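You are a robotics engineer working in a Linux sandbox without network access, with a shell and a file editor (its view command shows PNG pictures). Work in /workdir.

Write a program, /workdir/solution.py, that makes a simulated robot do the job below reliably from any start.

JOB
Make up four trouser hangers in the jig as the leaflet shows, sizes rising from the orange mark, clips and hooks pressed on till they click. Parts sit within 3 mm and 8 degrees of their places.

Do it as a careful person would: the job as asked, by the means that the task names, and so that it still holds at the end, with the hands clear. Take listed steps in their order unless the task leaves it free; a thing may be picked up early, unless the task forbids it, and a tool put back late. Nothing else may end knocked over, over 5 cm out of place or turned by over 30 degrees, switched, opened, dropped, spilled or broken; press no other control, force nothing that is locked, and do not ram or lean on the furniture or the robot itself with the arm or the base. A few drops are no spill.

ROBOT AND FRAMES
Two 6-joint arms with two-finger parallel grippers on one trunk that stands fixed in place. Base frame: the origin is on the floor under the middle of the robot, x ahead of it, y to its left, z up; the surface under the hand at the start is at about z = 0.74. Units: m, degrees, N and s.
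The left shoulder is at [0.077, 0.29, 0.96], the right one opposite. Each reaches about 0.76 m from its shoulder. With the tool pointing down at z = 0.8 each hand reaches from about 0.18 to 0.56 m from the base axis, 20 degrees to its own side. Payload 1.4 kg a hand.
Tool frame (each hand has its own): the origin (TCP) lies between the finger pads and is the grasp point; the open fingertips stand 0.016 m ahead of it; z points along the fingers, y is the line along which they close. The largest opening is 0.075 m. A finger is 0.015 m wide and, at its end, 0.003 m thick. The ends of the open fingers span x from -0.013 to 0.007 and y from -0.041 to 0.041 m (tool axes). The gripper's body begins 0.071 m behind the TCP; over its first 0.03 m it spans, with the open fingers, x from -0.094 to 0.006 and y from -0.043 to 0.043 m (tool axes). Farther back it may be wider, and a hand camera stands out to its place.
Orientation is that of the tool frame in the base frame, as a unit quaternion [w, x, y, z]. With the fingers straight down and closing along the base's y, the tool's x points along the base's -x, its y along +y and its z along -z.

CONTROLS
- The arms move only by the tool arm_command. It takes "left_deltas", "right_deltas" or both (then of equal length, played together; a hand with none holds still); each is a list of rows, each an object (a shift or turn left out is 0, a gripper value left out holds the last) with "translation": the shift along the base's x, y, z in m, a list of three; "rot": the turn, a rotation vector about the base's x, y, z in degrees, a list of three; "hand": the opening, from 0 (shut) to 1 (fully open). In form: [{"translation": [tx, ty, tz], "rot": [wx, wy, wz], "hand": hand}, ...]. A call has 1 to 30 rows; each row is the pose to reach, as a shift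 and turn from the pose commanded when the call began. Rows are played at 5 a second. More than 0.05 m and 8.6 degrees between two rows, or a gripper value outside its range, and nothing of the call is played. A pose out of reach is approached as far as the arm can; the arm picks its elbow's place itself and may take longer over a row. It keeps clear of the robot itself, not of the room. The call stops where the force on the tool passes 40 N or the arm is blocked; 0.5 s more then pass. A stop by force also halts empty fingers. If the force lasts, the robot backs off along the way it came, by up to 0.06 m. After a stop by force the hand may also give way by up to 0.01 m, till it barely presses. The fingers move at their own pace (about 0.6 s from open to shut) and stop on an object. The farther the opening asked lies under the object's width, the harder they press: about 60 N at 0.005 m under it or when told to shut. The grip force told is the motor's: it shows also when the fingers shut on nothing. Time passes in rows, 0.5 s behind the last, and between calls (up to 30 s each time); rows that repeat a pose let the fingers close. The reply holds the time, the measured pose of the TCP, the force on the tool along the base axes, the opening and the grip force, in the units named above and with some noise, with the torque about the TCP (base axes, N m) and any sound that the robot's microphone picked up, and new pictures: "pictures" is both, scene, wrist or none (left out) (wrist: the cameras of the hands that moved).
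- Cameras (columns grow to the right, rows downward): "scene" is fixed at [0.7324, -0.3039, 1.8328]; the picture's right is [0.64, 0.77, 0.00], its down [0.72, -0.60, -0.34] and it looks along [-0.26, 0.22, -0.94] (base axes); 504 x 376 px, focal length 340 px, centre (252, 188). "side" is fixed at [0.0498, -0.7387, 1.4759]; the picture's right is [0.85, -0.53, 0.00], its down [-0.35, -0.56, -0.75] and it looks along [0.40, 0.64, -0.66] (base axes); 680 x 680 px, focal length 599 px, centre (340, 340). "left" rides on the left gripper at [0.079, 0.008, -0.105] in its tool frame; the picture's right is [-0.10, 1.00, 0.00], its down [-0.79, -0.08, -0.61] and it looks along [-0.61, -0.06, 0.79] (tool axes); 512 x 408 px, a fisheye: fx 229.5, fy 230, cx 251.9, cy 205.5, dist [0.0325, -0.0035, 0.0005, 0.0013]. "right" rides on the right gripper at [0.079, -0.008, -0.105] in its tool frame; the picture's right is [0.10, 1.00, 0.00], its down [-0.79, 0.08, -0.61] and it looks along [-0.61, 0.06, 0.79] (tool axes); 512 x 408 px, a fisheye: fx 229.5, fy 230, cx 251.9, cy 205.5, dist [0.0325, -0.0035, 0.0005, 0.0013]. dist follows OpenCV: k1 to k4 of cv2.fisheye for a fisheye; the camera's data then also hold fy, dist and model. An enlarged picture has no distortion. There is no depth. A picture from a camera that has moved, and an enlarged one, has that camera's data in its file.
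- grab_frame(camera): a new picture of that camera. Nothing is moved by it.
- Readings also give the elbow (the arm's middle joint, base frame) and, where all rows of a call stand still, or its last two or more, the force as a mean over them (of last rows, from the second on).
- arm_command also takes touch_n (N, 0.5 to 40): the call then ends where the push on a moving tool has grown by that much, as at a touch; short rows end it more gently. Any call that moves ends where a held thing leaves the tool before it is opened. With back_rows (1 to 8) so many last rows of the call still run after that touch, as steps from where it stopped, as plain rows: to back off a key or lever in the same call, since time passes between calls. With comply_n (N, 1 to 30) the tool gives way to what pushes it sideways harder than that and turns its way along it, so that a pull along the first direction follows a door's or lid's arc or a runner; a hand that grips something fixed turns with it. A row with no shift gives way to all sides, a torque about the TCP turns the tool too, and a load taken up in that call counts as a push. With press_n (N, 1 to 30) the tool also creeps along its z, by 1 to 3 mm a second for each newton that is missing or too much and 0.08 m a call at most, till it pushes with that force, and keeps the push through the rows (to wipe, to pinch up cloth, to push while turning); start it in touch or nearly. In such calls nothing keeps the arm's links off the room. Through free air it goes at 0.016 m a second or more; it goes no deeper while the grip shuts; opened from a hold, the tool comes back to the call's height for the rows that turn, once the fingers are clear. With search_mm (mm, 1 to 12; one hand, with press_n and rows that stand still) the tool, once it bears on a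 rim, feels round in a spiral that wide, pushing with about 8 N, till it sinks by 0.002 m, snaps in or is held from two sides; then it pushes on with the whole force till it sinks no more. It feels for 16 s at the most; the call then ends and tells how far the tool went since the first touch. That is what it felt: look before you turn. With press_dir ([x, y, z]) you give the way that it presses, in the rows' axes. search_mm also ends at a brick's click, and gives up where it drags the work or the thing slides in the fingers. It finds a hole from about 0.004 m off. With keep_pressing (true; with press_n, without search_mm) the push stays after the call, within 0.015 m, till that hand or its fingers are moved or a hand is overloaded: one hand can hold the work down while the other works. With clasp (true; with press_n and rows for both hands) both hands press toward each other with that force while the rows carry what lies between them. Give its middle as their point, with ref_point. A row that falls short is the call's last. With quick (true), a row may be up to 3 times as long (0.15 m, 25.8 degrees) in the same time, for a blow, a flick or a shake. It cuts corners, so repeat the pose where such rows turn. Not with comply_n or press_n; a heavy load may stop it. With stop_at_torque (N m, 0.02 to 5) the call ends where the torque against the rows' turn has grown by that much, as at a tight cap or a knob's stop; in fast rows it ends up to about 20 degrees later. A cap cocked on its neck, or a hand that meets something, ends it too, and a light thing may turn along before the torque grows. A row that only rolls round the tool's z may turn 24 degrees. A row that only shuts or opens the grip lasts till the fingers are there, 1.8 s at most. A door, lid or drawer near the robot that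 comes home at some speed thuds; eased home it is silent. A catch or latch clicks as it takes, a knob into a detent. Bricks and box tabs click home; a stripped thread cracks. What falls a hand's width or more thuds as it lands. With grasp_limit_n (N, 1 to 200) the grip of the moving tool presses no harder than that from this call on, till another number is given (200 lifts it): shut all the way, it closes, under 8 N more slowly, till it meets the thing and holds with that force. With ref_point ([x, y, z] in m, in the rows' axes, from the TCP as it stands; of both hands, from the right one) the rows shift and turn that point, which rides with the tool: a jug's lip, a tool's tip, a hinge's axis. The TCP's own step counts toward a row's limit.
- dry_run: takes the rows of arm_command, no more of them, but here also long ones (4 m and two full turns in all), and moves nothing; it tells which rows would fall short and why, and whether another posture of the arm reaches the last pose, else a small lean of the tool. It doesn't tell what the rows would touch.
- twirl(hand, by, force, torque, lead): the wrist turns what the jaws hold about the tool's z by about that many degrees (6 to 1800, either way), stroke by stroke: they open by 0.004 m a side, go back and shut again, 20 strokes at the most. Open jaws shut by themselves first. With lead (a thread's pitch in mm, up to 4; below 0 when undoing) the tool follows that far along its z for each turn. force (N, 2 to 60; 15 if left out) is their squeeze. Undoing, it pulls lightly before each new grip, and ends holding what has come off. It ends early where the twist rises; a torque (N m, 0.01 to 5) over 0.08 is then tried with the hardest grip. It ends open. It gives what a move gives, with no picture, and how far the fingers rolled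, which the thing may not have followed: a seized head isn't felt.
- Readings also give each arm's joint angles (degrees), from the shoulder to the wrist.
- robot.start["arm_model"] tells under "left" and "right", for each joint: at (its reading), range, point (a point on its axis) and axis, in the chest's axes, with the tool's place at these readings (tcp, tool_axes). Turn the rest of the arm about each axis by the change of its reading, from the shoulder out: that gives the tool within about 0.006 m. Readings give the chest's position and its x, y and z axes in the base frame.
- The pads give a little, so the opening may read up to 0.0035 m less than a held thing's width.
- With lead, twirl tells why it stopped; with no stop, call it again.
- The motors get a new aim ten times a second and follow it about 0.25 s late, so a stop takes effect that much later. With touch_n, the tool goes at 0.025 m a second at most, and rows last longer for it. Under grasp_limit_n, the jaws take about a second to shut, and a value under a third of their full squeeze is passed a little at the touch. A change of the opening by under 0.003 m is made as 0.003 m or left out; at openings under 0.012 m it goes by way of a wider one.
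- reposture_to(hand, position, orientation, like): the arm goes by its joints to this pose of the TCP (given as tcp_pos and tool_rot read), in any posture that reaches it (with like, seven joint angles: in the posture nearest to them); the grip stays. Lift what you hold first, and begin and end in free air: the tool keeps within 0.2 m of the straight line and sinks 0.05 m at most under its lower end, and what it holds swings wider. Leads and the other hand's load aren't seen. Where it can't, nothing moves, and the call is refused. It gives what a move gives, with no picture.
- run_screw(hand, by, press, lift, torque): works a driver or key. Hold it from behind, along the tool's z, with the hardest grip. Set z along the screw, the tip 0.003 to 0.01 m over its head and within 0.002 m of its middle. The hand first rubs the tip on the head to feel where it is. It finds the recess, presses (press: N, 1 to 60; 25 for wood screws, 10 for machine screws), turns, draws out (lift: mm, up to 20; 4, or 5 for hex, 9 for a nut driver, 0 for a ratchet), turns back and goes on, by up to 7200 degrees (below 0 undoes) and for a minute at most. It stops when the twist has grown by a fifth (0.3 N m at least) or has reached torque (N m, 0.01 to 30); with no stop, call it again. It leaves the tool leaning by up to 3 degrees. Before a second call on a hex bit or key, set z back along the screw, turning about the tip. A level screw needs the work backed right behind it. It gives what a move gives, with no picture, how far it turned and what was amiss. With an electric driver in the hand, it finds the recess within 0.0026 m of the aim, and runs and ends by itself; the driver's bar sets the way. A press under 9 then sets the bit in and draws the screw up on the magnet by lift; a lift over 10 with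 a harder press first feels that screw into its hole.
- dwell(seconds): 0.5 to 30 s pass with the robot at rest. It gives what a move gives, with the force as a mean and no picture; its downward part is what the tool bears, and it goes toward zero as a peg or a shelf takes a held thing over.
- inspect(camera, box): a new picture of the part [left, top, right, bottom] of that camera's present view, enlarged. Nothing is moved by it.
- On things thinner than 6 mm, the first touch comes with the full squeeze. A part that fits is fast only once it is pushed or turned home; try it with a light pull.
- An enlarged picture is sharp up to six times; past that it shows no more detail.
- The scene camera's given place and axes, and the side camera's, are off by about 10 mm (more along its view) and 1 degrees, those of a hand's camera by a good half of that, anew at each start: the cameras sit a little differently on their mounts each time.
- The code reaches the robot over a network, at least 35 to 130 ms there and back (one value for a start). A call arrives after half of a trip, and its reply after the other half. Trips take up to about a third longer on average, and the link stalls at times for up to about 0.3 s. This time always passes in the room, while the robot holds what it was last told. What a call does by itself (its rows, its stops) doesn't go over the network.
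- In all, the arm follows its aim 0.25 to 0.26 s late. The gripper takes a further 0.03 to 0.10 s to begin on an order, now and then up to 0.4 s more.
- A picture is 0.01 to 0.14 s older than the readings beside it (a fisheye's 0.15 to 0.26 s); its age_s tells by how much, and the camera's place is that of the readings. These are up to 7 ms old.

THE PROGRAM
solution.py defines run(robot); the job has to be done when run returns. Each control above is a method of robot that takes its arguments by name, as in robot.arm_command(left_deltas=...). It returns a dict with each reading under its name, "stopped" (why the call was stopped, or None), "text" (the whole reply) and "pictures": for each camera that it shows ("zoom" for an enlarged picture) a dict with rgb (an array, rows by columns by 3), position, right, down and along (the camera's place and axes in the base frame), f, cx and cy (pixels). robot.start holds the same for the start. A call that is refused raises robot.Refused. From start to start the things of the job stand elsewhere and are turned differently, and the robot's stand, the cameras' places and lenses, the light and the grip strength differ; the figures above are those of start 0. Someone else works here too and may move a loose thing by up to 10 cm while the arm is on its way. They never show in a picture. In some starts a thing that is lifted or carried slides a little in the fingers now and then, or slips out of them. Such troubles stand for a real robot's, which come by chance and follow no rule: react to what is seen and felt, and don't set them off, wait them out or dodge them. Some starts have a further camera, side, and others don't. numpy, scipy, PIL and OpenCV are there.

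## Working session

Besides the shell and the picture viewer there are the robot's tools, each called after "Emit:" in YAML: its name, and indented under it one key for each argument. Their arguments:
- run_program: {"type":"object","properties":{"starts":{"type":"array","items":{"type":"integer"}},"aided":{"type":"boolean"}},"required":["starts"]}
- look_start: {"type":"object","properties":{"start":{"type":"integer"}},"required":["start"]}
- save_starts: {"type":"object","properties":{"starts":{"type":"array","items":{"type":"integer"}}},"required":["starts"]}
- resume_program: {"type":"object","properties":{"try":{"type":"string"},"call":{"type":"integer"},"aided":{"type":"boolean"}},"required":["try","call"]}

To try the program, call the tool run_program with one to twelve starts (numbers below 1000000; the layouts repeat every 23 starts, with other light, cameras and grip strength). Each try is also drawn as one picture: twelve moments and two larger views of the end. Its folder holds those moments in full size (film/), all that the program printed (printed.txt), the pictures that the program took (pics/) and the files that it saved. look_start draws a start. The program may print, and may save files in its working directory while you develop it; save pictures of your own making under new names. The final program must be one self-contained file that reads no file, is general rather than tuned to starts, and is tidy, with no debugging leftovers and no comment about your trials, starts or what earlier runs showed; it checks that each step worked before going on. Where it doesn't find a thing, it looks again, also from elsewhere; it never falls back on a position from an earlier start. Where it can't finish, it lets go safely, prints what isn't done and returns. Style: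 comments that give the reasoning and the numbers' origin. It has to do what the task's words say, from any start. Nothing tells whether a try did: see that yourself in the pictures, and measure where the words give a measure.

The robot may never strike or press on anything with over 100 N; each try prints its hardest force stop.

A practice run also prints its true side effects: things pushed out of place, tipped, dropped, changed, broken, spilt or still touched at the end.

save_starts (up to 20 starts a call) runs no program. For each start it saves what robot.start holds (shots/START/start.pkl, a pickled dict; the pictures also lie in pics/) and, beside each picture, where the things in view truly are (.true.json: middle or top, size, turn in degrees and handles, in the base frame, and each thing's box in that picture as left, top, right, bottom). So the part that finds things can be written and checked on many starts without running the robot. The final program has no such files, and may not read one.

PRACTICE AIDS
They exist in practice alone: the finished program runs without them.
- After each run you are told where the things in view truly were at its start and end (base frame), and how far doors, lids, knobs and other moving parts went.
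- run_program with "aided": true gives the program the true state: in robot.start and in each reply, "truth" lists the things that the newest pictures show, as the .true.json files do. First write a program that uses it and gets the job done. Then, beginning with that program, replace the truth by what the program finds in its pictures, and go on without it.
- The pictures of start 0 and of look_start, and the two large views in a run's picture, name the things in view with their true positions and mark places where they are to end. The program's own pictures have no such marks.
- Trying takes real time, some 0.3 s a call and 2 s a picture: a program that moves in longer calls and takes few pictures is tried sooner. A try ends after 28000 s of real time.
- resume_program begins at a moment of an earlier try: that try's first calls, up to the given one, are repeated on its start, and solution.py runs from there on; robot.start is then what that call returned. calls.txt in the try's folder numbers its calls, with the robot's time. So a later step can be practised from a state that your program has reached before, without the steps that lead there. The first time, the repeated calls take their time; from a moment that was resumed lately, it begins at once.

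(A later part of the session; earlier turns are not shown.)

```bash
cd /workdir; cat src/cell.py
```

```text
# ---------------------------------------------------------------- moving about and looking
class Cell:
    """The two arms, the fixture and the parts as far as they are known."""

    def __init__(self, robot):
        self.link = Link(robot)
        self.arms = [Arm(self.link, side) for side in ('left', 'right')]
        self.parts, self.jig, self.dice = [], None, np.random.default_rng(0)

    def other(self, arm):
        return self.arms[arm is self.arms[0]]

    def space(self, but=None):
        return Space(self.jig, [p for p in self.parts if all(p is not arm.load for arm in self.arms)], but)

    def screens(self, arm, but=None):
        """What may hide things from an arm's camera, besides its own hand."""
        other = self.other(arm)
        return [Thing(JIG, self.jig), *other.hand_things(other.tool()), *(p for p in self.parts if p is not but)]

    def outline(self, arm, q):
        """Points on an arm's hand and its load in the posture q."""
        T = arm.true_pose(q)
        points = hand_points(T, arm.get('finger_gap'))[::4]
        return np.vstack([points, apply(T @ inv(arm.held.grip), arm.load.kind.coarse[::3])]) if arm.load else points

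    def ways(self, arm, start, goal):
        """Paths to try: the tool goes straight, then in ever higher arches, then by random detours."""
        share = np.linspace(0, 1, int(np.abs(goal - start).max() / (5 * DEG)) + 8)[:, None]
        plain = start + share * (goal - start)
        a, b = fk(arm.side, start)[:3, 3], fk(arm.side, goal)[:3, 3]
        for height in (0, 0.025, 0.05, 0.09, 0.15):
            path = plain.copy()
            for q, aim in zip(path, a + share * (b - a) + height * np.minimum(1, 6 * share * (1 - share)) * UP):
                for _ in range(3):
                    at = fk(arm.side, q)[:3, 3]
                    J = jacobian(arm.side, q, at)[:, :3]
                    q[:3] = np.clip(q[:3] + np.linalg.solve(J.T @ J + 0.004 * np.eye(3), J.T @ (aim - at)), LOW[:3], HIGH[:3])
            yield path
        for size in np.linspace(5, 50, 200) * DEG:
            yield np.clip(plain + np.sin(share * math.pi * [1, 2]) @ (self.dice.normal(size=(2, 6)) * [[size], [size / 3]]), LOW, HIGH)

    def travel(self, arm, goal, opening=None, ask=True):
        """Take an arm to the posture `goal` on a path that touches nothing. With `ask` the other arm may make way."""
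        other, space, start = self.other(arm), self.space(), arm.reading()[0]
        balls, hand = link_centres(other.side, other.reading()[0]), cKDTree(self.outline(other, other.reading()[0]))

        def room(q):
            points, own = self.outline(arm, q), link_centres(arm.side, q)
            return np.array([min(space.gaps(points).min(), space.gaps(own[8:], 0.08).min() - 0.04),
                             min(hand.query(points, distance_upper_bound=0.06)[0].min(), cdist(balls, points).min() - 0.05,
                                 cdist(own, hand.data).min() - 0.05, cdist(balls, own).min() - 0.09),
                             berth(arm.side, q, arm.get('finger_gap'))])

        ends = [(np.minimum(room(q), 1) - 0.002, fk(arm.side, q)[:3, 3]) for q in (start, goal)]

        def clear(q):
            # 18 mm from things, 40 mm from the other arm and 15 mm from the berth, but less near an end that is closer.
            at = fk(arm.side, q)[:3, 3]
            return (room(q) > np.min([[0.018, 0.04, 0.015]] + [gap + 0.15 * np.linalg.norm(at - end) for gap, end in ends], 0)).all()

        may_ask = ask and not other.load
        ways = [] if may_ask and ends[1][0][1] < 0.05 else self.ways(arm, start, goal)
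        for path in itertools.islice(ways, 5 if may_ask else None):
            if all(clear(q) for q in itertools.chain(path[3::4], path, (path[1:] + path[:-1]) / 2)):
                arm.follow(path[1:], opening=opening)
                if np.abs(arm.reading()[0] - goal).max() > 5 * DEG:
                    raise Trouble(f'the {arm.side} arm fell short')
                return
        if not may_ask:
            say('nopath', arm.side, start / DEG, goal / DEG, [gap * 1000 for gap, _ in ends])  #D
            raise Trouble('there is no free path')
        self.stand_by(other, 20 if abs(other.reading()[0][0] - parked(other.side, 20)[0]) > 4 * DEG else 70)
        self.travel(arm, goal, opening, ask=False)

    def stand_by(self, arm, heading=20):
        goal = parked(arm.side, heading)
        if np.abs(arm.reading()[0] - goal).max() > 4 * DEG:
            self.travel(arm, goal, ask=False)

    def viewpoints(self, arm, target, near, far):
        """Reachable tool poses with the target in the hand camera's view, above the fingers, and the rays' slants."""
        angles = self.dice.uniform([-180, -55, -40], [180, 20, 40], (1500, 3))
        tools = np.tile(np.eye(4), (len(angles), 1, 1))
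        tools[:, :3, :3] = Rotation.from_euler('ZYX', angles, degrees=True).as_matrix() @ DOWN
        rays = tools[:, :3, :3] @ ry(-14 * DEG) @ Z
        tools[:, :3, 3] = target - tools[:, :3, :3] @ arm.mount()[:3, 3] - rays * self.dice.uniform(near, far, (len(rays), 1))
        good = (arm.ease(tools) > 6) & (tools[:, 2, 3] > BOARD_TOP + 0.06) & (tools[:, 0, 3] > 0.2)
        return tools[good], np.arccos(-rays[good, 2])

    def measure_mount(self, arm):
        """Where the hand camera sits, from the fingers that it sees at three openings."""
        cov = arm.errors_cov[:6, :6]
        for opening in (0.07, 0.008, 0.03):
            arm.grip(opening, rows=3)
            view = arm.look(apply(arm.tool(), [(0, s * (opening / 2 + 0.008), 0.016) for s in (-1, 1)] + [(0, 0, -0.03)]), 0.012)
            view.T, view.cov, view.screens = arm.mount(), cov + spread(0.3, 0.05), []
            fingers = Shape([np.array(p) + [0, s * opening * 500, 0] for s in (-1, 1) for p in finger_pieces(s)[:2]])
            quality = Fit(view).observe(view, Thing(fingers, np.eye(4)), most=500)
            arm.errors[:6], cov = pose_error(view.T, arm.nominal_mount), view.cov
            say('mount', arm.side, round(quality, 2), arm.errors[:6] * U)  #D
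        arm.errors_cov[:6, :6] = cov

    def sight_jig(self, arm, first=False, surprise=40):
        """Learn the arm's errors from the jig as its camera sees it now, unless that is too great a surprise (chi squared)."""
        fixture, H = Thing(JIG, self.jig), arm.slope(arm.camera, arm.errors)
        doubt = H @ arm.errors_cov @ H.T + spread(1.2, 0.3)
        view = arm.look(apply(self.jig, JIG_CORNERS), 0.05 if first else 0.015, 2 * doubt)
        view.screens += self.screens(arm)[1:]
        if first:
            # Centimetres may be missing as yet: the orange strip gives a better beginning.
            view.T = self.jig @ inv(spot_jig(view)[0]) @ view.T
            fixture.cov = spread((6, 6, 10), (3, 3, 2))
            Fit(fixture).observe(view, fixture, need=0.2, most=500)
            view.T, view.cov, fixture.T = self.jig @ inv(fixture.T) @ view.T, spread(4, 1), self.jig
        quality = Fit(view).observe(view, fixture, most=600)
        off = pose_error(view.T, arm.camera())
        say('jig', arm.side, round(quality, 2), off * U, round(off @ np.linalg.solve(doubt + view.cov, off))); shot(view, [fixture], 'jig')  #D
        if quality < 0.38 or off @ np.linalg.solve(doubt + view.cov, off) > surprise:
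            return None
        arm.learn(arm.camera, view.T, view.cov + spread(0.45, 0.1))
        return view

    def calibrate(self, arm):
        """Look at the jig from postures that tell most about the arm's errors."""
        def worth(T):
            q = arm.posture(T)
            H = arm.slope(lambda errors: arm.true_pose(q, errors) @ arm.mount(errors), arm.errors)
            return np.linalg.slogdet(H @ arm.errors_cov @ H.T + spread(0.5, 0.12))[1]

        floors, space = [], self.space()
        for _ in range(12):
            tools, slants = self.viewpoints(arm, self.jig[:3, 3], 0.25 if floors else 0.33, 0.38)
            tools = tools[slants < 47 * DEG] if floors else tools[np.argsort(slants)[:20]]
            tools = list(itertools.islice((T for T in tools if T[2, 3] > BOARD_TOP + 0.11 and roomy(space, arm, T)), 15))
            self.travel(arm, arm.posture(max(tools, key=worth) if floors else tools[0]))
            view = self.sight_jig(arm, first=not floors)
            floors += [self.floor_colour(view)] if view else []
            if len(floors) == 6:
                balance = self.floor / np.median(floors, 0)
                arm.balance = balance / balance[1]
                return self.stand_by(arm)
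        raise Trouble('a hand camera does not find the jig')

    def anchor(self, arm):
        """The scene camera's places are off by a centimetre or more: move the map to where this arm finds it."""
        off = np.r_[arm.errors[16:18], 0]
        self.jig, self.scene = shifted(self.jig, -off), shifted(self.scene, -off)
        for part in self.parts:
            part.T = shifted(part.T, -off)
        arm.errors[16:18] = 0

    def get_ready(self):
        for arm in self.arms:
            self.measure_mount(arm)
        self.survey()
        self.calibrate(self.arms[0])
        self.anchor(self.arms[0])
        self.calibrate(self.arms[1])
        self.take_stock()

    def floor_colour(self, view):
        grid = np.linspace(-0.07, 0.07, 9)
        colours = view.sample(view.rgb, view.project(apply(self.jig, box(grid, grid, (0.004,))))) + 1
        return np.median(colours / colours[:, 1:2], 0)

    def scene_pictures(self):
        """The scene camera's whole view and enlarged tiles of the table, each about 0.36 m wide."""
        whole = self.link.call('grab_frame', camera='scene')['pictures']['scene']
        view = View(whole, camera_pose(whole))
        centre = (spot_jig(view)[0] if self.jig is None else self.jig)[:3, 3]
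        pixels = view.project(centre + box(np.arange(-0.27, 0.24, 0.01), np.arange(-0.51, 0.52, 0.01), (0,)))
        pixels = pixels[view.inside(pixels, 0)]
        size = (0.36 * view.f / np.linalg.norm(view.T[:3, 3] - centre) * np.array([1, 0.75])).astype(int)
        first = pixels.min(0).astype(int)
        corners = np.minimum(first + np.unique(((pixels - first) // size).astype(int), axis=0) * size, view.size - size)
        return [whole] + [self.link.call('inspect', camera='scene', box=[*c.tolist(), *(c + size).tolist()])['pictures']['zoom']
                          for c in corners]

    def survey(self):
        """Find the fixture and the parts with the scene camera, the arms being out of the way."""
        for arm in self.arms:
            arm.follow([parked(arm.side, 70)])
        pictures = self.scene_pictures()

        def top_view(jig, half, pixel):
            return from_above([View(p, self.scene) for p in pictures], jig @ pose(None, (-0.02, 0, 0)), half, pixel)

        self.scene = camera_pose(pictures[0])
        rough = spot_jig(View(pictures[0], self.scene))[0]
        ray = 0.015 * np.r_[rough[:3, 3] - self.scene[:3, 3], 0, 0, 0]
        fixture = Thing(JIG, rough, spread((3, 4, 1), 1.3) + np.outer(ray, ray))
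        top = top_view(rough, (0.22, 0.47), 0.001)
        for cov in (fixture.cov, spread(1, 0.2)):
            fixture.cov = cov
            quality = Fit(fixture).observe(top, fixture, need=0.2, most=700)
            say('fixture', round(quality, 2), pose_error(fixture.T, rough) * U)  #D
        # The fixture is level: whatever tilt it shows is the camera's.
        self.jig = levelled(pose(fixture.T[:3, :3], rough[:3, 3]), BOARD_TOP)
        self.scene = self.jig @ inv(fixture.T) @ self.scene
        top = top_view(self.jig, (0.26, 0.52), 0.0008)
        top.balance = table_balance(top, self.jig)
        self.floor = self.floor_colour(top) * top.balance
        found = find_parts(top, self.jig, KINDS, top.covered)
        self.parts = [p for kind in KINDS for p in [p for p in found if p.kind is kind][:kind.count]]
        say('survey', ' '.join(p.kind.name[:2] + '%d' % (100 * p.score) for p in self.parts)); shot(top, self.parts + [Thing(JIG, self.jig)], 'survey')  #D

    def look_down(self, target, radius):
        """A hand camera's picture of a round patch, from as straight above as an arm gets, and that arm."""
        space, options = self.space(), []
        for arm in self.arms:
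            near = max(0.19, 2.2 * radius)
            tools, slants = self.viewpoints(arm, target, near, near + 0.1)
            costs = (4 * slants ** 2 + 0.25 * np.abs(arm.posture(tools) - arm.reading()[0]).max(1)
                     + 4 * np.linalg.norm(tools[:, :3, 3] - target, axis=1))
            options += [(costs[k], arm, tools[k]) for k in itertools.islice((k for k in np.argsort(costs) if roomy(space, arm, tools[k]) and in_sight((tools[k] @ arm.mount())[:3, 3], target)), 1)]
        if not options:
            raise Trouble('no hand camera gets a view of a place')
        _, arm, T = min(options, key=lambda o: o[0])
        other = self.other(arm)
        sight = np.linspace(target, apply(T, arm.mount()[:3, 3]), 8)
        if cdist(sight, np.vstack([self.outline(other, other.reading()[0]), link_centres(other.side, other.reading()[0])])).min() < radius + 0.03:
            self.stand_by(other)
        self.travel(arm, arm.posture(T), 0.06)
        return arm.look(target + np.array(lathe([(radius, 0)], 8)), 0.005), arm

    def finds_in(self, view, centre, radius, kinds, most):
        """Loose parts that a hand camera's picture may show round a point."""
        top = from_above([view], pose(None, (*centre[:2], BOARD_TOP)), (radius + 0.01,) * 2, 0.0008)
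        coarse = top.ground[::4, ::4]
        behind_hand = view.hidden(coarse.reshape(-1, 3)).reshape(coarse.shape[:2]).astype(np.uint8)
        top.balance, top.screens = view.balance, view.screens
        allowed = top.covered & (cv2.resize(cv2.dilate(behind_hand, None), top.covered.shape[::-1]) == 0)
        return find_parts(top, self.jig, kinds, allowed & ~off_table(self.jig, top.ground), most)

    def is_known(self, part, but=None):
        return any(p.kind is part.kind and p is not but and np.linalg.norm(p.centre() - part.centre()) < 0.012
                   and overlap(part, p) > 0.5 for p in self.parts)

    def examine(self, part):
        """Look at a loose part from close by and settle how it lies. Tells whether it is there."""
        kind, centre = part.kind, part.centre()
        radius = np.linalg.norm(kind.coarse - kind.centre, axis=1).max() + 0.025
        view, arm = self.look_down(centre, radius)
        tries = [Part(kind, part.T)] + [p for p in self.finds_in(view, centre, radius, [kind], 4) if np.linalg.norm(p.centre() - centre) < 0.03]
        if kind is CLIPS:
            tries += [Part(kind, p.flipped()) for p in tries]
        if kind is HOOKS:
            tries += [Part(kind, p.T @ pose(rz(math.pi))) for p in tries if p.T[2, 2] > 0.9]
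        if kind in MARKERS:
            tries = [Part(kind, p.T if p.T[:3, 2] @ part.T[:3, 2] > 0 else p.flipped()) for p in tries]
        view.screens += self.screens(arm, part)
        poses = [p.T for p in tries]

        def tried(T, wider=1):
            each = Part(kind, T)
            each.doubt(wider * np.array([2, 2, 1.5]), wider * np.array((2, 2, 1) if kind is BARS else 4))
            each.score = each.match(view).score * (not self.is_known(each, part))
            return each

        tries = [tried(T) for T in poses]
        winner = max(tries, key=lambda p: p.score + 0.03 * (p is tries[0]))
        if winner.score < 0.45:
            # It may lean on something, with one end up to 2 cm higher than the other.
            tilts = self.dice.normal(size=(8, 3)) * [1, 1, 0.3] * min(0.007 / (radius - 0.025), 0.3)
            leaning = [tried(tried(shifted(turned(T, rot(tilt), apply(T, kind.centre)), 0.005 * UP), 2).T) for T in poses for tilt in tilts]
            say('NOTE leaning', round(100 * winner.score), round(100 * max(p.score for p in leaning)))  #D
            winner = max(winner, *leaning, key=lambda p: p.score + 0.07 * (p is winner))
        # A part does not hover: if it seems to, by a little, the camera is lower than was thought.
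        points = apply(winner.T, kind.coarse)
        hover = (points[:, 2] - ground(self.jig, points)).min()
        winner.T = shifted(winner.T, -hover * (0 < hover < 0.005) * UP)
        say('examine', kind.name, np.round([100 * p.score for p in tries]), (winner.centre() - centre) * 1000, 'at', apply(inv(self.jig), winner.centre()) * 1000, winner.T[2, :3], round(hover * 1000, 1)); shot(view, [winner], 'exam')  #D
        part.adopt(winner, view)
        part.hidden = view.hidden(points[::5] + 0.003 * UP).mean()
        return part.score > 0.38

    def lacking(self):
        return [kind for kind in KINDS if sum(p.kind is kind for p in self.parts) < kind.count]

    def admit(self, part):
        """Take a find into the map, if it stands a close look. The more of it is hidden, the better it must fit."""
        if part.kind in self.lacking() and not self.is_known(part):
            say('candidate', part.kind.name, round(part.score, 2))  #D
            with contextlib.suppress(Trouble):
                if self.examine(part) and part.score > 0.38 + 0.3 * part.hidden:
                    self.parts.append(part)

    def search(self, near=None):
        """Go over the table with the hand cameras until no part is missing, beginning at a point or along the edges."""
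        spots, faint = apply(self.jig, box((-0.17, 0.15, -0.02), np.linspace(-0.4, 0.425, 6), (0,))), []
        if near is not None:
            spots = sorted([np.r_[near[:2], BOARD_TOP], *spots], key=lambda spot: np.linalg.norm(spot - near))
        for spot in spots:
            if not self.lacking():
                return
            radius = 0.17 if BARS in self.lacking() else 0.135
            with contextlib.suppress(Trouble):
                for part in self.finds_in(self.look_down(spot, radius)[0], spot, radius, self.lacking(), 10):
                    if part.score > 0.33:
                        self.admit(part)
                    elif not self.is_known(part):
                        faint.append(part)
        for part in sorted(faint, key=lambda p: -p.score)[:8]:
            self.admit(part)

    def take_stock(self):
        """Have a close look at what the scene camera left in doubt, and search for what it did not show."""
        # From afar the edge of the board can pass for a bar.
        for part in [p for p in self.parts if p.score < (0.6 if p.kind is BARS else 0.5)]:
            if not self.examine(part):
                self.parts.remove(part)
        self.search()


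def roomy(space, arm, T):
    return space.gaps(hand_points(T, 0.06)[::4], 0.04).min() > 0.03 and berth(arm.side, arm.posture(T), 0.06) > 0.03


def parked(side, heading):
    """A posture with the hand drawn in above the table, swung outward by `heading` degrees."""
    return np.array([heading if side == 'left' else -heading, 15, 85, 75, 0, 0]) * DEG
```

```bash
cd /workdir; cat src/arm.py
```

```text
# ---------------------------------------------------------------- cameras and arms
def camera_pose(picture):
    u, _, v = np.linalg.svd(np.array([picture['right'], picture['down'], picture['along']]).T)
    return pose(u @ v, picture['position'])


class Trouble(Exception):
    """A step did not work out."""


class DeadEnd(Exception):
    """The job cannot be finished."""


class Link:
    """The robot, with its newest readings."""

    def __init__(self, robot):
        self.robot, self.read, self.lenses = robot, dict(robot.start), robot.start['pictures']
        self.clicks = 0

    def call(self, name, **arguments):
        try:
            reply = getattr(self.robot, name)(**arguments)
        except self.robot.Refused as refusal:
            raise Trouble(f'the robot refused a call ({refusal})') from None
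        self.read.update(reply)
        # A part snaps as it goes home, and pops if it comes off again.
        heard = ' '.join(line for line in reply['text'].split('\n') if line.startswith('heard'))
        self.clicks += heard.count('snap') + heard.count('click') - heard.count('pop')
        return reply

    def enlarge(self, camera, T, points, margin):
        """A picture of the points and a margin round them, from the camera thought to be at T."""
        lens = self.lenses[camera]
        c = apply(inv(T), np.atleast_2d(points))
        far = np.linalg.norm(c, axis=1)[:, None]
        sideways = np.cross(c, [0, 1, 0]) / far
        c = np.vstack([c + s * margin * d for s in (-1, 1) for d in (sideways, np.cross(c, sideways) / far)])
        if 'dist' in lens:
            r = np.hypot(c[:, 0], c[:, 1]) + 1e-9
            angle = np.minimum(np.arctan2(r, c[:, 2]), 62 * DEG)
            # An enlarged picture is rectified, so the corners of a wide one would take up most of it.
            flat = np.clip(c[:, :2] * (angle * (1 + lens['dist'][0] * angle ** 2) / r)[:, None], [-0.62, -0.8], [0.62, 0.7])
        else:
            flat = c[:, :2] / c[:, 2:]
        pixels = flat * lens['f'] + [lens['cx'], lens['cy']]
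        size = np.array(lens['rgb'].shape[1::-1])
        low = np.clip(np.floor(pixels.min(0)), 0, size - 30)
        high = np.clip(np.ceil(pixels.max(0)), low + 30, size)
        return self.call('inspect', camera=camera, box=[int(v) for v in (*low, *high)])['pictures']['zoom']


class Arm:
    STIFFNESS = np.array([330, 435, 370, 14, 14, 14])
    # Unknowns: camera shift and turn on its mount, joint zeros, sag of four joints, shift of the base.
    DOUBT = np.r_[[0.005] * 3, [0.4 * DEG] * 3, np.array([1.5, 1, 1, 2.5, 2.5, 3]) * DEG,
                  np.array([0.06, 0.15, 0.3, 0.3]) * DEG, 0.02, 0.02, 0.004, 0.7 * DEG, 0.7 * DEG]

    def __init__(self, link, side):
        self.link, self.side = link, side
        self.errors, self.errors_cov = np.zeros(len(self.DOUBT)), np.diag(self.DOUBT ** 2)
        self.nominal_mount = inv(self.reading()[1]) @ camera_pose(link.lenses[side])
        self.load = self.held = self.balance = None

    def get(self, name):
        return self.link.read[f'{self.side}_{name}']

    def reading(self):
        """Joint angles and tool pose as read. The position is told more finely than the angles."""
        q = joints_of(self.side, self.get('joint angles'))
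        return q, pose(fk(self.side, q)[:3, :3], self.get('tcp_pos'))

    def bent(self, q, errors):
        """How far the joints truly are from their readings: a zero error, and sag under the links' weight."""
        points, axes, T = chain(self.side, q)
        centres = np.array([*(points[1:4] + points[2:5]) / 2, apply(T, [-0.044, 0, -0.11])])
        weights = -9.81 * np.array([1.5, 1.0, 0.5, 1.1])
        levers = np.array([weights[j:] @ (centres[j:] - points[j + 1]) for j in range(4)])
        torques = axes[1:5, 0] * levers[:, 1] - axes[1:5, 1] * levers[:, 0]
        return errors[6:12] + np.r_[0, errors[12:16] * torques, 0]

    def footing(self, errors):
        return pose(rot([*errors[19:], 0]), BASE[self.side] + errors[16:19]) @ pose(None, -BASE[self.side])

    def true_pose(self, q, errors=None):
        errors = self.errors if errors is None else errors
        return self.footing(errors) @ fk(self.side, q + self.bent(q, errors))

    def tool(self, errors=None):
        q, T = self.reading()
        true = self.true_pose(q, errors)
        true[:3, 3] += T[:3, 3] - fk(self.side, q)[:3, 3]
        return true

    def mount(self, errors=None):
        return nudged(self.nominal_mount, (self.errors if errors is None else errors)[:6])

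    def camera(self, errors=None):
        return self.tool(errors) @ self.mount(errors)

    def posture(self, T):
        """Roughly the readings at which the tool is at T, for one pose or many."""
        return ik(self.side, inv(self.footing(self.errors)) @ T) - self.errors[6:12]

    def ease(self, *poses):
        return np.minimum.reduce([leeway(self.posture(T)) for T in poses])

    def joints_for(self, T):
        """The readings at which the tool truly is at T."""
        q = self.posture(T)
        if leeway(q) < -3:
            raise Trouble('a pose is out of reach')
        return np.clip(q + self.errors[6:12] - self.bent(q, self.errors), LOW, HIGH)

    def slope(self, predict, errors):
        here = predict(errors)
        return np.array([pose_error(predict(errors + d), here) for d in 1e-4 * np.eye(len(errors))]).T / 1e-4

    def learn(self, predict, seen, cov):
        """Kalman update of the arm's errors from one measured pose."""
        errors = self.errors
        for _ in range(2):
            H = self.slope(predict, errors)
            gain = self.errors_cov @ H.T @ np.linalg.inv(H @ self.errors_cov @ H.T + cov)
            errors = self.errors + gain @ (pose_error(seen, predict(errors)) + H @ (errors - self.errors))
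        self.errors, self.errors_cov = errors, self.errors_cov - gain @ H @ self.errors_cov

    def hand_things(self, T):
        half = self.get('finger_gap') / 2
        return [Thing(shape, T @ pose(None, (0, y, 0))) for shape, y in zip([*FINGERS, PALM], (-half, half, 0))]

    def look(self, points, margin, cov=None):
        """A picture is a quarter of a second old, so it only counts if the hand is at rest."""
        for _ in range(3):
            T = self.camera()
            time.sleep(0.3)
            picture = self.link.enlarge(self.side, T, points, margin)
            if np.linalg.norm(pose_error(self.camera(), T) * np.repeat([1, 0.2], 3)) < 0.0007:
                break
            say('NOTE moving', pose_error(self.camera(), T) * U)  #D
        view = View(picture, T, spread(1.0, 0.25) if cov is None else cov)
        view.screens, view.balance = [*self.hand_things(self.tool()), Thing(PLATE, np.eye(4))], self.balance
        return view

    def send(self, poses, origin, opening=None, **options):
        """Play poses (as read) as rows, which count from the pose `origin`. Tells what kept the arm back, if anything."""
        hand = {} if opening is None else {'hand': float(np.clip(opening / 0.075, 0, 1))}
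        rows = [{'translation': d[:3].tolist(), 'rot': (d[3:] / DEG).tolist(), **hand}
                for d in (pose_error(T, origin) for T in poses)]
        reply = self.link.call('arm_command', **{self.side + '_deltas': rows}, **options)
        return reply['stopped'] or ('a pose is out of reach' if 'out of reach' in reply['text'] else None)

    def follow(self, waypoints, pace=1.0, **options):
        """Go through joint readings, in rows of at most 36 mm and 7 degrees times `pace`, easing in and out."""
        q, origin = self.reading()
        fine = [origin]
        for goal in waypoints:
            n = int(np.abs(goal - q).max() / DEG) + 1
            fine += [fk(self.side, q + (goal - q) * (k + 1) / n) for k in range(n)]
            q = goal
        moves = np.array([pose_error(b, a) for a, b in zip(fine, fine[1:])])
        cost = np.maximum(np.linalg.norm(moves[:, :3], axis=1) / 0.036, np.linalg.norm(moves[:, 3:], axis=1) / (7 * DEG))
        total = np.r_[0, np.cumsum(cost + 1e-9)]
        n = int(total[-1] / pace) + (3 if total[-1] > 0.15 else 1)
        sizes = np.minimum(1, np.minimum(np.arange(n) + 1, np.arange(n)[::-1] + 0.6) / 2)
        poses = []
        for at in np.cumsum(sizes) / sizes.sum() * total[-1]:
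            k = min(np.searchsorted(total, at) - 1, len(moves) - 1)
            poses.append(nudged(fine[k], moves[k] * (at - total[k]) / (total[k + 1] - total[k])))
        poses += poses[-1:] * (1 + (n > 8))
        for k in range(0, len(poses), 30):
            stopped = self.send(poses[k:k + 30], origin, **options)
            origin = poses[k:k + 30][-1]
            if stopped:
                raise Trouble(f'the {self.side} arm was stopped ({stopped})')

    def line(self, T, pace=0.35, **options):
        """Take the tool straight to the true pose T."""
        here = self.tool()
        d = pose_error(T, here)
        n = int(max(np.linalg.norm(d[:3]) / 0.008, np.linalg.norm(d[3:]) / (3 * DEG))) + 1
        waypoints = [self.joints_for(nudged(here, d * (k + 1) / n)) for k in range(n)]
        self.follow(waypoints, pace, **options)

    def reach(self, T):
        """Like `line`, but slowly and no farther than to a touch. Tells whether the way was free."""
        try:
            self.line(T, touch_n=15)
        except Trouble:
            return False
        return True

    def settle(self, T, within, tries=3):
        """Friction leaves the tool a millimetre or two off: send the rest until the readings agree."""
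        goal = fk(self.side, self.joints_for(T))
        for _ in range(tries):
            now = self.reading()[1]
            d = pose_error(goal, now)
            # Friction alone shows as up to 12 N; beyond that the tool bears on something.
            if np.linalg.norm(d[:3]) < within and np.linalg.norm(d[3:]) < DEG or np.linalg.norm(self.get('wrist_force')) > 12:
                break
            if self.send([nudged(now, d * np.repeat([0.9, 0.9 if np.linalg.norm(d[3:]) > 0.6 * DEG else 0], 3))], now):
                break

    def grip(self, opening, force=None, rows=1):
        now = self.reading()[1]
        self.send([now] * rows, now, opening, **({} if force is None else {'grasp_limit_n': force}))
        return self.get('finger_gap')

    def close(self, force):
        """Under 8 N the jaws close slowly, so they do not flick a light part away; then they squeeze."""
        self.grip(0, 6)
        return self.grip(0, force, rows=2)

    def feel(self):
        """Let the robot feel round for a hole under the held part. Its own search gets over the joints' friction."""
        now = self.reading()[1]
        self.send([now] * 3, now, press_n=3, search_mm=4, press_dir=[0, 0, -1])

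    def give(self, q, point=(0, 0, 0)):
        """How far each joint's spring gives for each newton with which a point of the tool's frame pushes down."""
        return jacobian(self.side, q, apply(fk(self.side, q), point)).T @ -UP / self.STIFFNESS

    def press(self, point):
        """Push straight down with a point of the tool's frame, ever harder, until something clicks. Tells the force.

        The wrist is so soft that a lower aim alone would swing the fingers sideways. So each joint is sent just as
        far ahead as its spring will give under the force. Play in the joints takes up a third of that again.
        """
        q, origin = self.reading()
        clicks, aims, force = self.link.clicks, [origin], 0
        # The stiffest fit takes about 25 N, and at 40 N the robot stops by itself.
        while self.link.clicks == clicks and len(aims) < 16 and force < 32:
            aim = fk(self.side, q + 4 * len(aims) * self.give(q, point))
            if self.send([aim] * 2, aims[-1]):
                break
            aims.append(aim)
            force = self.get('wrist_force')[2]
            say('press', 4 * len(aims) - 4, (apply(self.reading()[1], point) - apply(origin, point)) * 1000, self.get('wrist_force'))  #D
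        # After a stop the robot has taken the aim back itself.
        if not self.link.read['stopped']:
            self.send(aims[:0:-1] or aims, aims[-1])
        return force
```

```bash
cd /workdir; cat src/fit.py; sed -n 1,140p src/survey.py
```

```text
# ---------------------------------------------------------------- shapes
def box(x, y, z):
    return [(a, b, c) for a in x for b in y for c in z]


def lathe(profile, sides=24, at=(0, 0)):
    turn = np.arange(sides) * 2 * math.pi / sides
    return [(at[0] + r * math.cos(a), at[1] + r * math.sin(a), z) for r, z in profile for a in turn]


class Shape:
    """A rigid thing as a union of convex pieces (corner lists in mm), with points along its edges."""

    def __init__(self, pieces, step=1.0, fuzz=0.15):
        self.fuzz = fuzz / 1000
        self.pieces = [np.asarray(p, float) / 1000 for p in pieces]
        planes, rows = [], []
        for corners in self.pieces:
            hull = ConvexHull(corners)
            eq = hull.equations
            planes.append(eq[np.unique(eq.round(5) + 0.0, axis=0, return_index=True)[1]])
            for i, m in np.ndindex(hull.neighbors.shape):
                j = hull.neighbors[i, m]
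                if i < j and eq[i, :3] @ eq[j, :3] < 0.9995:
                    a, b = corners[np.delete(hull.simplices[i], m)]
                    length = np.linalg.norm(b - a)
                    n = max(1, round(length * 1000 / step))
                    rows += [(*(a + (b - a) * (t + 0.5) / n), *((b - a) / length), *eq[i, :3], *eq[j, :3])
                             for t in range(n)]
        most = max(map(len, planes))
        self.planes = np.array([np.vstack([p] + [p[:1]] * (most - len(p))) for p in planes])
        self.corners = np.vstack(self.pieces)
        self.lows = np.array([p.min(0) for p in self.pieces])
        self.highs = np.array([p.max(0) for p in self.pieces])
        # Where another piece covers one of an edge's two faces it is a joint and shows nothing.
        rows = np.array(rows)
        aside = 2e-4 * (rows[:, 6:9] - rows[:, 9:12])
        rows = rows[~(self.holds(rows[:, :3] + aside) | self.holds(rows[:, :3] - aside))]
        self.points, self.along = rows[:, :3], rows[:, 3:6]
        self.faces = rows[:, 6:12].reshape(-1, 2, 3)
        self.sharp = (self.faces[:, 0] * self.faces[:, 1]).sum(1) < 0.72
        self.telltale = np.ones(len(rows), bool)

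    def holds(self, points):
        inside = np.zeros(len(points), bool)
        for planes in self.planes:
            inside |= (points @ planes[:, :3].T + planes[:, 3]).max(1) < -1e-6
        return inside

    def first_hit(self, eye, points, shrink=0.0):
        """Where each ray from the eye first meets the shape (1: at its point, inf: never)."""
        rays = points - eye
        rays = np.where(np.abs(rays) < 1e-9, 1e-9, rays)
        a = (self.lows - eye)[None] / rays[:, None]
        b = (self.highs - eye)[None] / rays[:, None]
        ray, piece = np.nonzero(np.minimum(a, b).max(2) <= np.maximum(a, b).min(2))
        room = (-(self.planes[..., :3] @ eye + self.planes[..., 3]) - shrink)[piece]
        rate = np.einsum('nfk,nk->nf', self.planes[piece, :, :3], rays[ray])
        rate = np.where(np.abs(rate) < 1e-12, 1e-12, rate)
        enter = np.where(rate < 0, room / rate, -np.inf).max(1)
        leave = np.where(rate > 0, room / rate, np.inf).min(1)
        hit = (enter < leave) & (enter > 0)
        first = np.full(len(points), np.inf)
        np.minimum.at(first, ray[hit], enter[hit])
        return first


# ---------------------------------------------------------------- fitting shapes to pictures
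class Thing:
    """A shape (or a camera) at a pose T, with the covariance of a shift and a turn in world axes."""

    def __init__(self, shape, T, cov=None):
        self.shape, self.T = shape, T
        self.cov = np.zeros((6, 6)) if cov is None else cov


def spread(mm, degrees, axes=np.eye(3)):
    """A pose covariance from standard deviations along and about the given axes."""
    A = block_diag(axes * np.asarray(mm) / 1000, axes * np.asarray(degrees) * DEG)
    return A @ A.T


class View(Thing):
    """An enlarged picture: a pinhole camera whose pixel centres lie at half coordinates."""

    def __init__(self, picture, T, cov=None):
        super().__init__(None, T, cov)
        self.f, self.centre = picture['f'], np.array([picture['cx'], picture['cy']]) - 0.5
        self.raw = np.asarray(picture['rgb'], np.float32)
        self.rgb = cv2.GaussianBlur(self.raw, (0, 0), 0.9)
        self.size = np.array(self.rgb.shape[1::-1])
        self.dx = cv2.Sobel(self.rgb, -1, 1, 0, scale=1 / 8)
        self.dy = cv2.Sobel(self.rgb, -1, 0, 1, scale=1 / 8)
        self.grain = float(np.median(np.abs(self.dx.mean(2)))) + 0.05
        self.screens = []

    def project(self, points):
        c = apply(inv(self.T), points)
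        return self.centre + self.f * c[..., :2] / np.maximum(c[..., 2:], 1e-4)

    def inside(self, pixels, margin=3):
        return np.all((pixels > margin) & (pixels < self.size - 1 - margin), -1)

    def sample(self, image, pixels):
        pixels = np.asarray(pixels, np.float32)
        if pixels.ndim == 2:
            return self.sample(image, pixels[None])[0]
        return cv2.remap(image, pixels[..., 0], pixels[..., 1], cv2.INTER_LINEAR, borderMode=cv2.BORDER_REPLICATE)

    def hidden(self, points, but=None):
        out = np.zeros(len(points), bool)
        for screen in self.screens:
            if screen is not but:
                back = inv(screen.T)
                out |= screen.shape.first_hit(apply(back, self.T[:3, 3]), apply(back, points), 3e-4) < 0.995
        return out

    def edges(self, thing, most):
        """Visible edge points of a thing: place, outward normal of the sight plane, is it outline."""
        s, eye = thing.shape, apply(inv(thing.T), self.T[:3, 3])
        facing = np.einsum('esk,ek->es', s.faces, eye - s.points) > 0
        ids = np.nonzero((facing[:, 0] != facing[:, 1]) | (facing.all(1) & s.sharp))[0]
        ids = ids[self.inside(self.project(apply(thing.T, s.points[ids])))]
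        ids = thinned(ids, 2 * most)
        sight = s.points[ids] - eye
        far = np.linalg.norm(sight, axis=1)
        out = np.cross(s.along[ids], sight)
        across = np.linalg.norm(out, axis=1) + 1e-12
        out *= (np.where((out * s.faces[ids].sum(1)).sum(1) < 0, -1, 1) / across)[:, None]
        points = apply(thing.T, s.points[ids])
        seen = (s.first_hit(eye, s.points[ids], 5e-5) > 1 - 3e-4 / far) & (across > 0.3 * far)
        keep = thinned(np.nonzero(seen & ~self.hidden(points, thing))[0], most)
        outline = np.isinf(s.first_hit(eye, s.points[ids[keep]] + 4e-4 * out[keep]))
        return points[keep], out[keep] @ thing.T[:3, :3].T, outline, ids[keep]

    def steps_across(self, pixels, normals, reach, outline, likeness, keep=6):
        """The strongest colour steps along each normal: their offsets in pixels, and weights 0..1."""
        offsets = np.arange(-reach - 3, reach + 4)
        line = pixels[:, None] + offsets[None, :, None] * normals[:, None]
        dx, dy, rgb = (self.sample(image, line) for image in (self.dx, self.dy, self.rgb))
        nx, ny = normals[:, 0, None, None], normals[:, 1, None, None]
        across = np.sqrt(((dx * nx + dy * ny) ** 2).mean(2))
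        along = ((dy * nx - dx * ny) ** 2).mean(2)[:, 3:-3]
        a, b, c = across[:, 2:-4], across[:, 3:-3], across[:, 4:-2]
        # A real edge is a narrow peak; a shadow's soft border is as steep three pixels off.
        narrow = np.maximum(b - 0.7 * np.minimum(across[:, :-6], across[:, 6:]), 0) ** 2
        floor = (4 * self.grain + 0.012 * rgb[:, 3:-3].mean(2)) ** 2
        weight = narrow / (narrow + floor) * (b * b / (b * b + along + 1e-9)) ** 5
        weight *= (b >= a) & (b > c) & self.inside(line[:, 3:-3], 1)
        if likeness:
            like = likeness(rgb[:, 1:-5], rgb[:, 5:-1])
            weight *= np.where(outline[:, None], like, 0.6)
        place = offsets[3:-3] + np.clip(0.5 * (a - c) / np.minimum(a - 2 * b + c, -1e-6), -0.5, 0.5)
        best = np.argsort(-weight, 1)[:, :keep]
        return np.take_along_axis(place, best, 1), np.take_along_axis(weight, best, 1)


def thinned(ids, most):
    return ids if len(ids) <= most else ids[np.linspace(0, len(ids) - 1, most).astype(int)]


class Fit:
    """A Kalman filter over the poses of some things and cameras, fed with edges in pictures."""

    DRAWS = np.random.default_rng(0).normal(size=(1500, 6)) * np.linspace(0, 1, 1500)[:, None] ** 0.2 * 1.4

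    def __init__(self, *things):
        self.things = list(things)
        self.cov = block_diag(*(t.cov for t in things))

    def observe(self, view, thing, likeness=None, need=0.35, most=260):
        """Match the thing's edges in the view. Gives the share found; under `need` nothing changes."""
        before = [t.T for t in self.things]
        thing.prior = thing.T, thing.cov, view.T, view.cov  #D
        state, quality, self.support = np.zeros(len(self.cov)), 0.0, 0.0
        slots = [self.things.index(t) if t in self.things else None for t in (view, thing)]
        for attempt in range(3):
            points, out, outline, ids = view.edges(thing, most)
            if len(points) < 12:
                quality = 0.0
                break
            depth = (points - view.T[:3, 3]) @ view.T[:3, 2]
            normals = out @ view.T[:3, :2]
            flat = np.linalg.norm(normals, axis=1)
            scale = view.f / depth / flat
            J = np.zeros((len(points), len(state)))
            for slot, t, sign in zip(slots, (view, thing), (-1, 1)):
                if slot is not None:
                    J[:, 6 * slot:6 * slot + 6] = sign * scale[:, None] * np.hstack([out, np.cross(points - t.T[:3, 3], out)])
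            # Only six directions of the state move this thing in this view: work in those, whitened.
            values, vectors = np.linalg.eigh(self.cov)
            root = vectors * np.sqrt(np.maximum(values, 0))
            basis = root @ np.linalg.svd(J @ root, full_matrices=False)[2][:6].T
            A = J @ basis
            doubt = np.percentile(np.linalg.norm(A, axis=1), 85)
            sigma = math.hypot(0.7, thing.shape.fuzz * np.median(scale))
            reach = int(np.clip(3 * doubt if attempt == 0 else 0, 4 * sigma + 3, 90))
            place, weight = view.steps_across(view.project(points), normals / flat[:, None], reach, outline,
                                              likeness, 3 + reach // 8)
            place = place + (J @ state)[:, None]
            share = min(1.0, 40 / len(points))
            if attempt == 0:
                blur = max(sigma, doubt / 3)
                tries = self.best_draws(A, place, weight, blur, share, reach)
                blurs = np.geomspace(blur, sigma, 9)
            else:
                tries = np.linalg.lstsq(A, J @ state, rcond=1e-9)[0][None]
                blurs = np.geomspace(2 * sigma, sigma, 5)
            z, found, trust = self.settle(tries, A, place, weight, blurs, share)
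            moved = np.abs(A @ z - J @ state).max()
            state, quality = basis @ z, float(found[outline].mean() if likeness and outline.sum() > 11 else found.mean())
            for k, t in enumerate(self.things):
                t.T = nudged(before[k], state[6 * k:6 * k + 6])
            if moved < 2 and (attempt or reach < 12):
                break
        if quality < need:
            for t, T in zip(self.things, before):
                t.T = T
            return quality
        left = np.linalg.inv(np.eye(6) + A.T @ (A * trust[:, None]))
        self.cov = self.cov - basis @ (np.eye(6) - left) @ basis.T
        self.support = found[thing.shape.telltale[ids]].sum() / (thing.shape.telltale[ids].sum() + 2)
        for k, t in enumerate(self.things):
            t.cov = self.cov[6 * k:6 * k + 6, 6 * k:6 * k + 6]
        return quality

    def best_draws(self, A, place, weight, blur, share, reach):
        """Of many poses drawn from the prior, those whose edges lie best on the picture's."""
        grid = np.arange(-reach - 1, reach + 2)
        table = np.log(0.15 + (weight[..., None] * np.exp(-0.5 * ((grid - place[..., None]) / blur) ** 2)).max(1))
        cells = np.clip(np.rint(self.DRAWS @ A.T).astype(int) + reach + 1, 0, len(grid) - 1)
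        score = share * table[np.arange(len(A)), cells].sum(1) - 0.25 * (self.DRAWS ** 2).sum(1)
        return self.DRAWS[np.r_[0, np.argsort(-score)[:19]]]

    @staticmethod
    def settle(tries, A, place, weight, blurs, share):
        """Soft matching with a shrinking tolerance from each try; gives the best outcome."""
        for blur in [*blurs, blurs[-1], blurs[-1]]:
            near = weight * np.exp(-0.5 * ((place - (tries @ A.T)[..., None]) / (1.3 * blur)) ** 2)
            total = near.sum(2) + 1e-9
            trust = share * total / (total + 0.15) / blur ** 2
            H = np.eye(6) + (A.T * trust[:, None]) @ A
            tries = np.linalg.solve(H, ((trust * (near * place).sum(2) / total) @ A)[..., None])[..., 0]
        found = near.max(2)
        k = np.argmax(share * np.log(0.15 + found).sum(1) - 0.5 * (tries ** 2).sum(1))
        return tries[k], found[k], trust[k]

# ---------------------------------------------------------------- finding things from above
BOARD_TOP, TABLE_TOP = 0.749, 0.739


def ramp(value, zero, one):
    return np.clip((value - zero) / (one - zero), 0, 1)


def tints(rgb):
    """Log ratios red/green and green/blue, which light and shade leave alone."""
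    logs = np.log(np.maximum(rgb, 0) + 6)
    return logs[..., 0] - logs[..., 1], logs[..., 1] - logs[..., 2]


def from_above(views, frame, half, pixel):
    """Pictures from one spot as a single one that looks straight down on a rectangle about `frame`.

    Rows run along the frame's x, columns along its y. Later pictures add detail to the first.
    """
    eye = apply(inv(frame), views[0].T[:3, 3])
    x, y = np.meshgrid(*(np.arange(-h, h, pixel) for h in half), indexing='ij')
    ground = apply(frame, np.dstack([x, y, np.zeros_like(x)]))
    image = None
    for view in views:
        pixels = view.project(ground)
        rgb, shown = view.sample(view.raw, pixels).astype(np.float32), view.inside(pixels, 0)
        if image is None:
            first, image, covered = rgb, rgb.copy(), shown
        elif shown.any():
            # Each picture has its own exposure: give it the broad light of the first.
            light = [cv2.blur(a * shown[..., None], (45, 45)) + 1e-3 for a in (first, rgb)]
            image[shown] = (rgb * light[0] / light[1])[shown]
    picture = {'rgb': image, 'f': eye[2] / pixel, 'cx': (eye[1] + half[1]) / pixel + 0.5, 'cy': (eye[0] + half[0]) / pixel + 0.5}
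    top = View(picture, frame @ pose(np.array([[0, 1, 0], [1, 0, 0], [0, 0, -1]]), eye))
    top.ground, top.pixel, top.covered = ground, pixel, covered
    return top


def spot_jig(view):
    """Likely poses of the jig, best first: an orange strip at the edge of a dark square."""
    top = from_above([view], pose(None, (0.45, 0, BOARD_TOP)), (0.4, 0.5), 0.002)
    redness, light = tints(top.rgb)[0] * top.covered, np.log(top.rgb[..., 0] + 6)
    u, v = np.meshgrid(*[np.arange(-190, 191, 2)] * 2, indexing='ij')
    found = []
    for yaw in np.arange(-24, 25, 3) * DEG:
        x, y = u * math.cos(yaw) + v * math.sin(yaw), np.abs(v * math.cos(yaw) - u * math.sin(yaw))
        strip, square = np.maximum(np.abs(x + 108) - 7, y - 70), np.maximum(np.abs(x) - 115, y - 130)
        score = 0
        for image, weight, distance in ((redness, 1, strip), (light, -0.25, square)):
            inner, outer = distance < 0, (distance > 2) & (distance < 16)
            score += weight * cv2.filter2D(image, -1, (inner / inner.sum() - outer / outer.sum()).astype(np.float32))
        best = np.unravel_index(np.argmax(score), score.shape)
        found.append((score[best], pose(rz(yaw), top.ground[best])))
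    return [T for _, T in sorted(found, key=lambda f: -f[0])]


def levelled(T, z):
    return pose(rz(math.atan2(T[1, 0], T[0, 0])), (*T[:2, 3], z))


def darker_inside(inside, outside):
    """A clip is darker than what is behind it or, if it gleams beside a shadow on the wood, at least greyer."""
    darker, greyer = np.log((outside[..., 0] + 6) / (inside[..., 0] + 6)), sum(tints(outside)) - sum(tints(inside))
    return 0.15 + 0.85 * ramp(np.maximum(darker, greyer - 0.2), -0.1, 0.1)


def ground(jig, points):
    """The height of the table, the board or the jig's floor under each point."""
    local = apply(inv(jig), points)
    x, y = local[..., 0], np.abs(local[..., 1])
    return TABLE_TOP + 0.01 * ((np.abs(x + 0.02) < 0.17) & (y < 0.43)) + 0.004 * ((np.abs(x) < 0.115) & (y < 0.13))


def off_table(jig, points):
    """Where a view from above shows the floor, or the leaflet, whose drawings are easily taken for parts."""
    x, y, _ = np.moveaxis(apply(inv(jig), points), -1, 0)
    return (x < -0.27) | (y < -0.48) | (x > 0.215) & (np.abs(y + 0.04) < 0.26)


def colour_share(name, rgb):
    """How well colours, in which the table is grey, suit a part: 0 to 1."""
    rg, gb = tints(rgb)
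    if name == 'yellow marker':
        return ramp(gb - 2.2 * np.abs(rg), 0.15, 0.4)
    if name == 'green marker':
        return ramp(-rg, 0.15, 0.35) * ramp(gb, 0, 0.15)
    if name == 'blue marker':
        return ramp(-rg, 0.15, 0.35) * ramp(-gb, 0.15, 0.3)
    if name == 'red marker':
        return ramp(rg - np.abs(gb), 0.15, 0.4)
    return ramp(np.abs(rg) + np.abs(gb), 0.6, 0.35)


def darkness(top, rgb):
    """How much darker each place is than the lightest of its surroundings, 0 to 1."""
    light = np.log(rgb[..., 0] + 6)
    size = round(0.045 / top.pixel)
    return ramp(cv2.morphologyEx(light, cv2.MORPH_CLOSE, np.ones((size, size), np.uint8)) - light, 0.18, 0.45)


def spread_out(features, count):
    """Indices of so many rows that lie far from each other."""
    chosen, gap = [], np.full(len(features), np.inf)
    for _ in range(count):
        chosen.append(int(np.argmax(gap)))
        gap = np.minimum(gap, np.linalg.norm(features - features[chosen[-1]], axis=1))
    return chosen


def stencil(shape, R, count=40):
    """A part lying as R says, from straight above: its pose, edge points, their normals' angles, inner points."""
    corners = shape.corners @ R.T
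    T = pose(R, -np.r_[(corners.min(0) + corners.max(0))[:2] / 2, corners[:, 2].min()])
    camera = View({'rgb': np.zeros((40, 40, 3)), 'f': 100, 'cx': 20, 'cy': 20}, pose(DOWN, (0.001, 0.002, 2)))
    points, out, outline, _ = camera.edges(Thing(shape, T), 600)
    angles = np.arctan2(out[:, 1], out[:, 0])
    pick = spread_out(np.c_[points[:, :2], 0.01 * np.cos(2 * angles), 0.01 * np.sin(2 * angles)], count)
    inner = (points - 0.0025 * out)[outline]
    return T, points[pick], angles[pick], inner[spread_out(inner[:, :2], 14)]


def candidates(top, kind, allowed, most):
    """The poses at which a part's stencil lies best on the edges and colours of a view from above."""
    def halved(image):
        return cv2.GaussianBlur(image.astype(np.float32), (0, 0), 1.5)[::2, ::2]

    rgb = top.rgb * top.balance
    colour = colour_share(kind.name, rgb) * (darkness(top, rgb) if kind.shape is CLIP else 1) * allowed
    xx, yy, xy = (halved((a * b).mean(2)) for a, b in ((top.dy, top.dy), (top.dx, top.dx), (top.dx, top.dy)))
    gate = halved(cv2.dilate(colour, np.ones((5, 5)))) / (xx + yy + halved(2 * top.grain + 0.008 * rgb[..., 1]) ** 2)
    layers = [gate * ((xx - yy) * math.cos(a) + 2 * xy * math.sin(a)) for a in np.arange(12) * math.pi / 6] + [halved(colour)]
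    step, (rows, columns), lifted = 2 * top.pixel, gate.shape, {}
    pad, eye = round(0.13 / step), top.T[:3, 3]

    def window(layer, point):
        """The layer, shifted so that a point of the stencil falls on the stencil's origin."""
        key = layer, round(point[2] / 0.006)
        if key not in lifted:
            shrink = 1 - key[1] * 0.006 / (eye[2] - BOARD_TOP)
```

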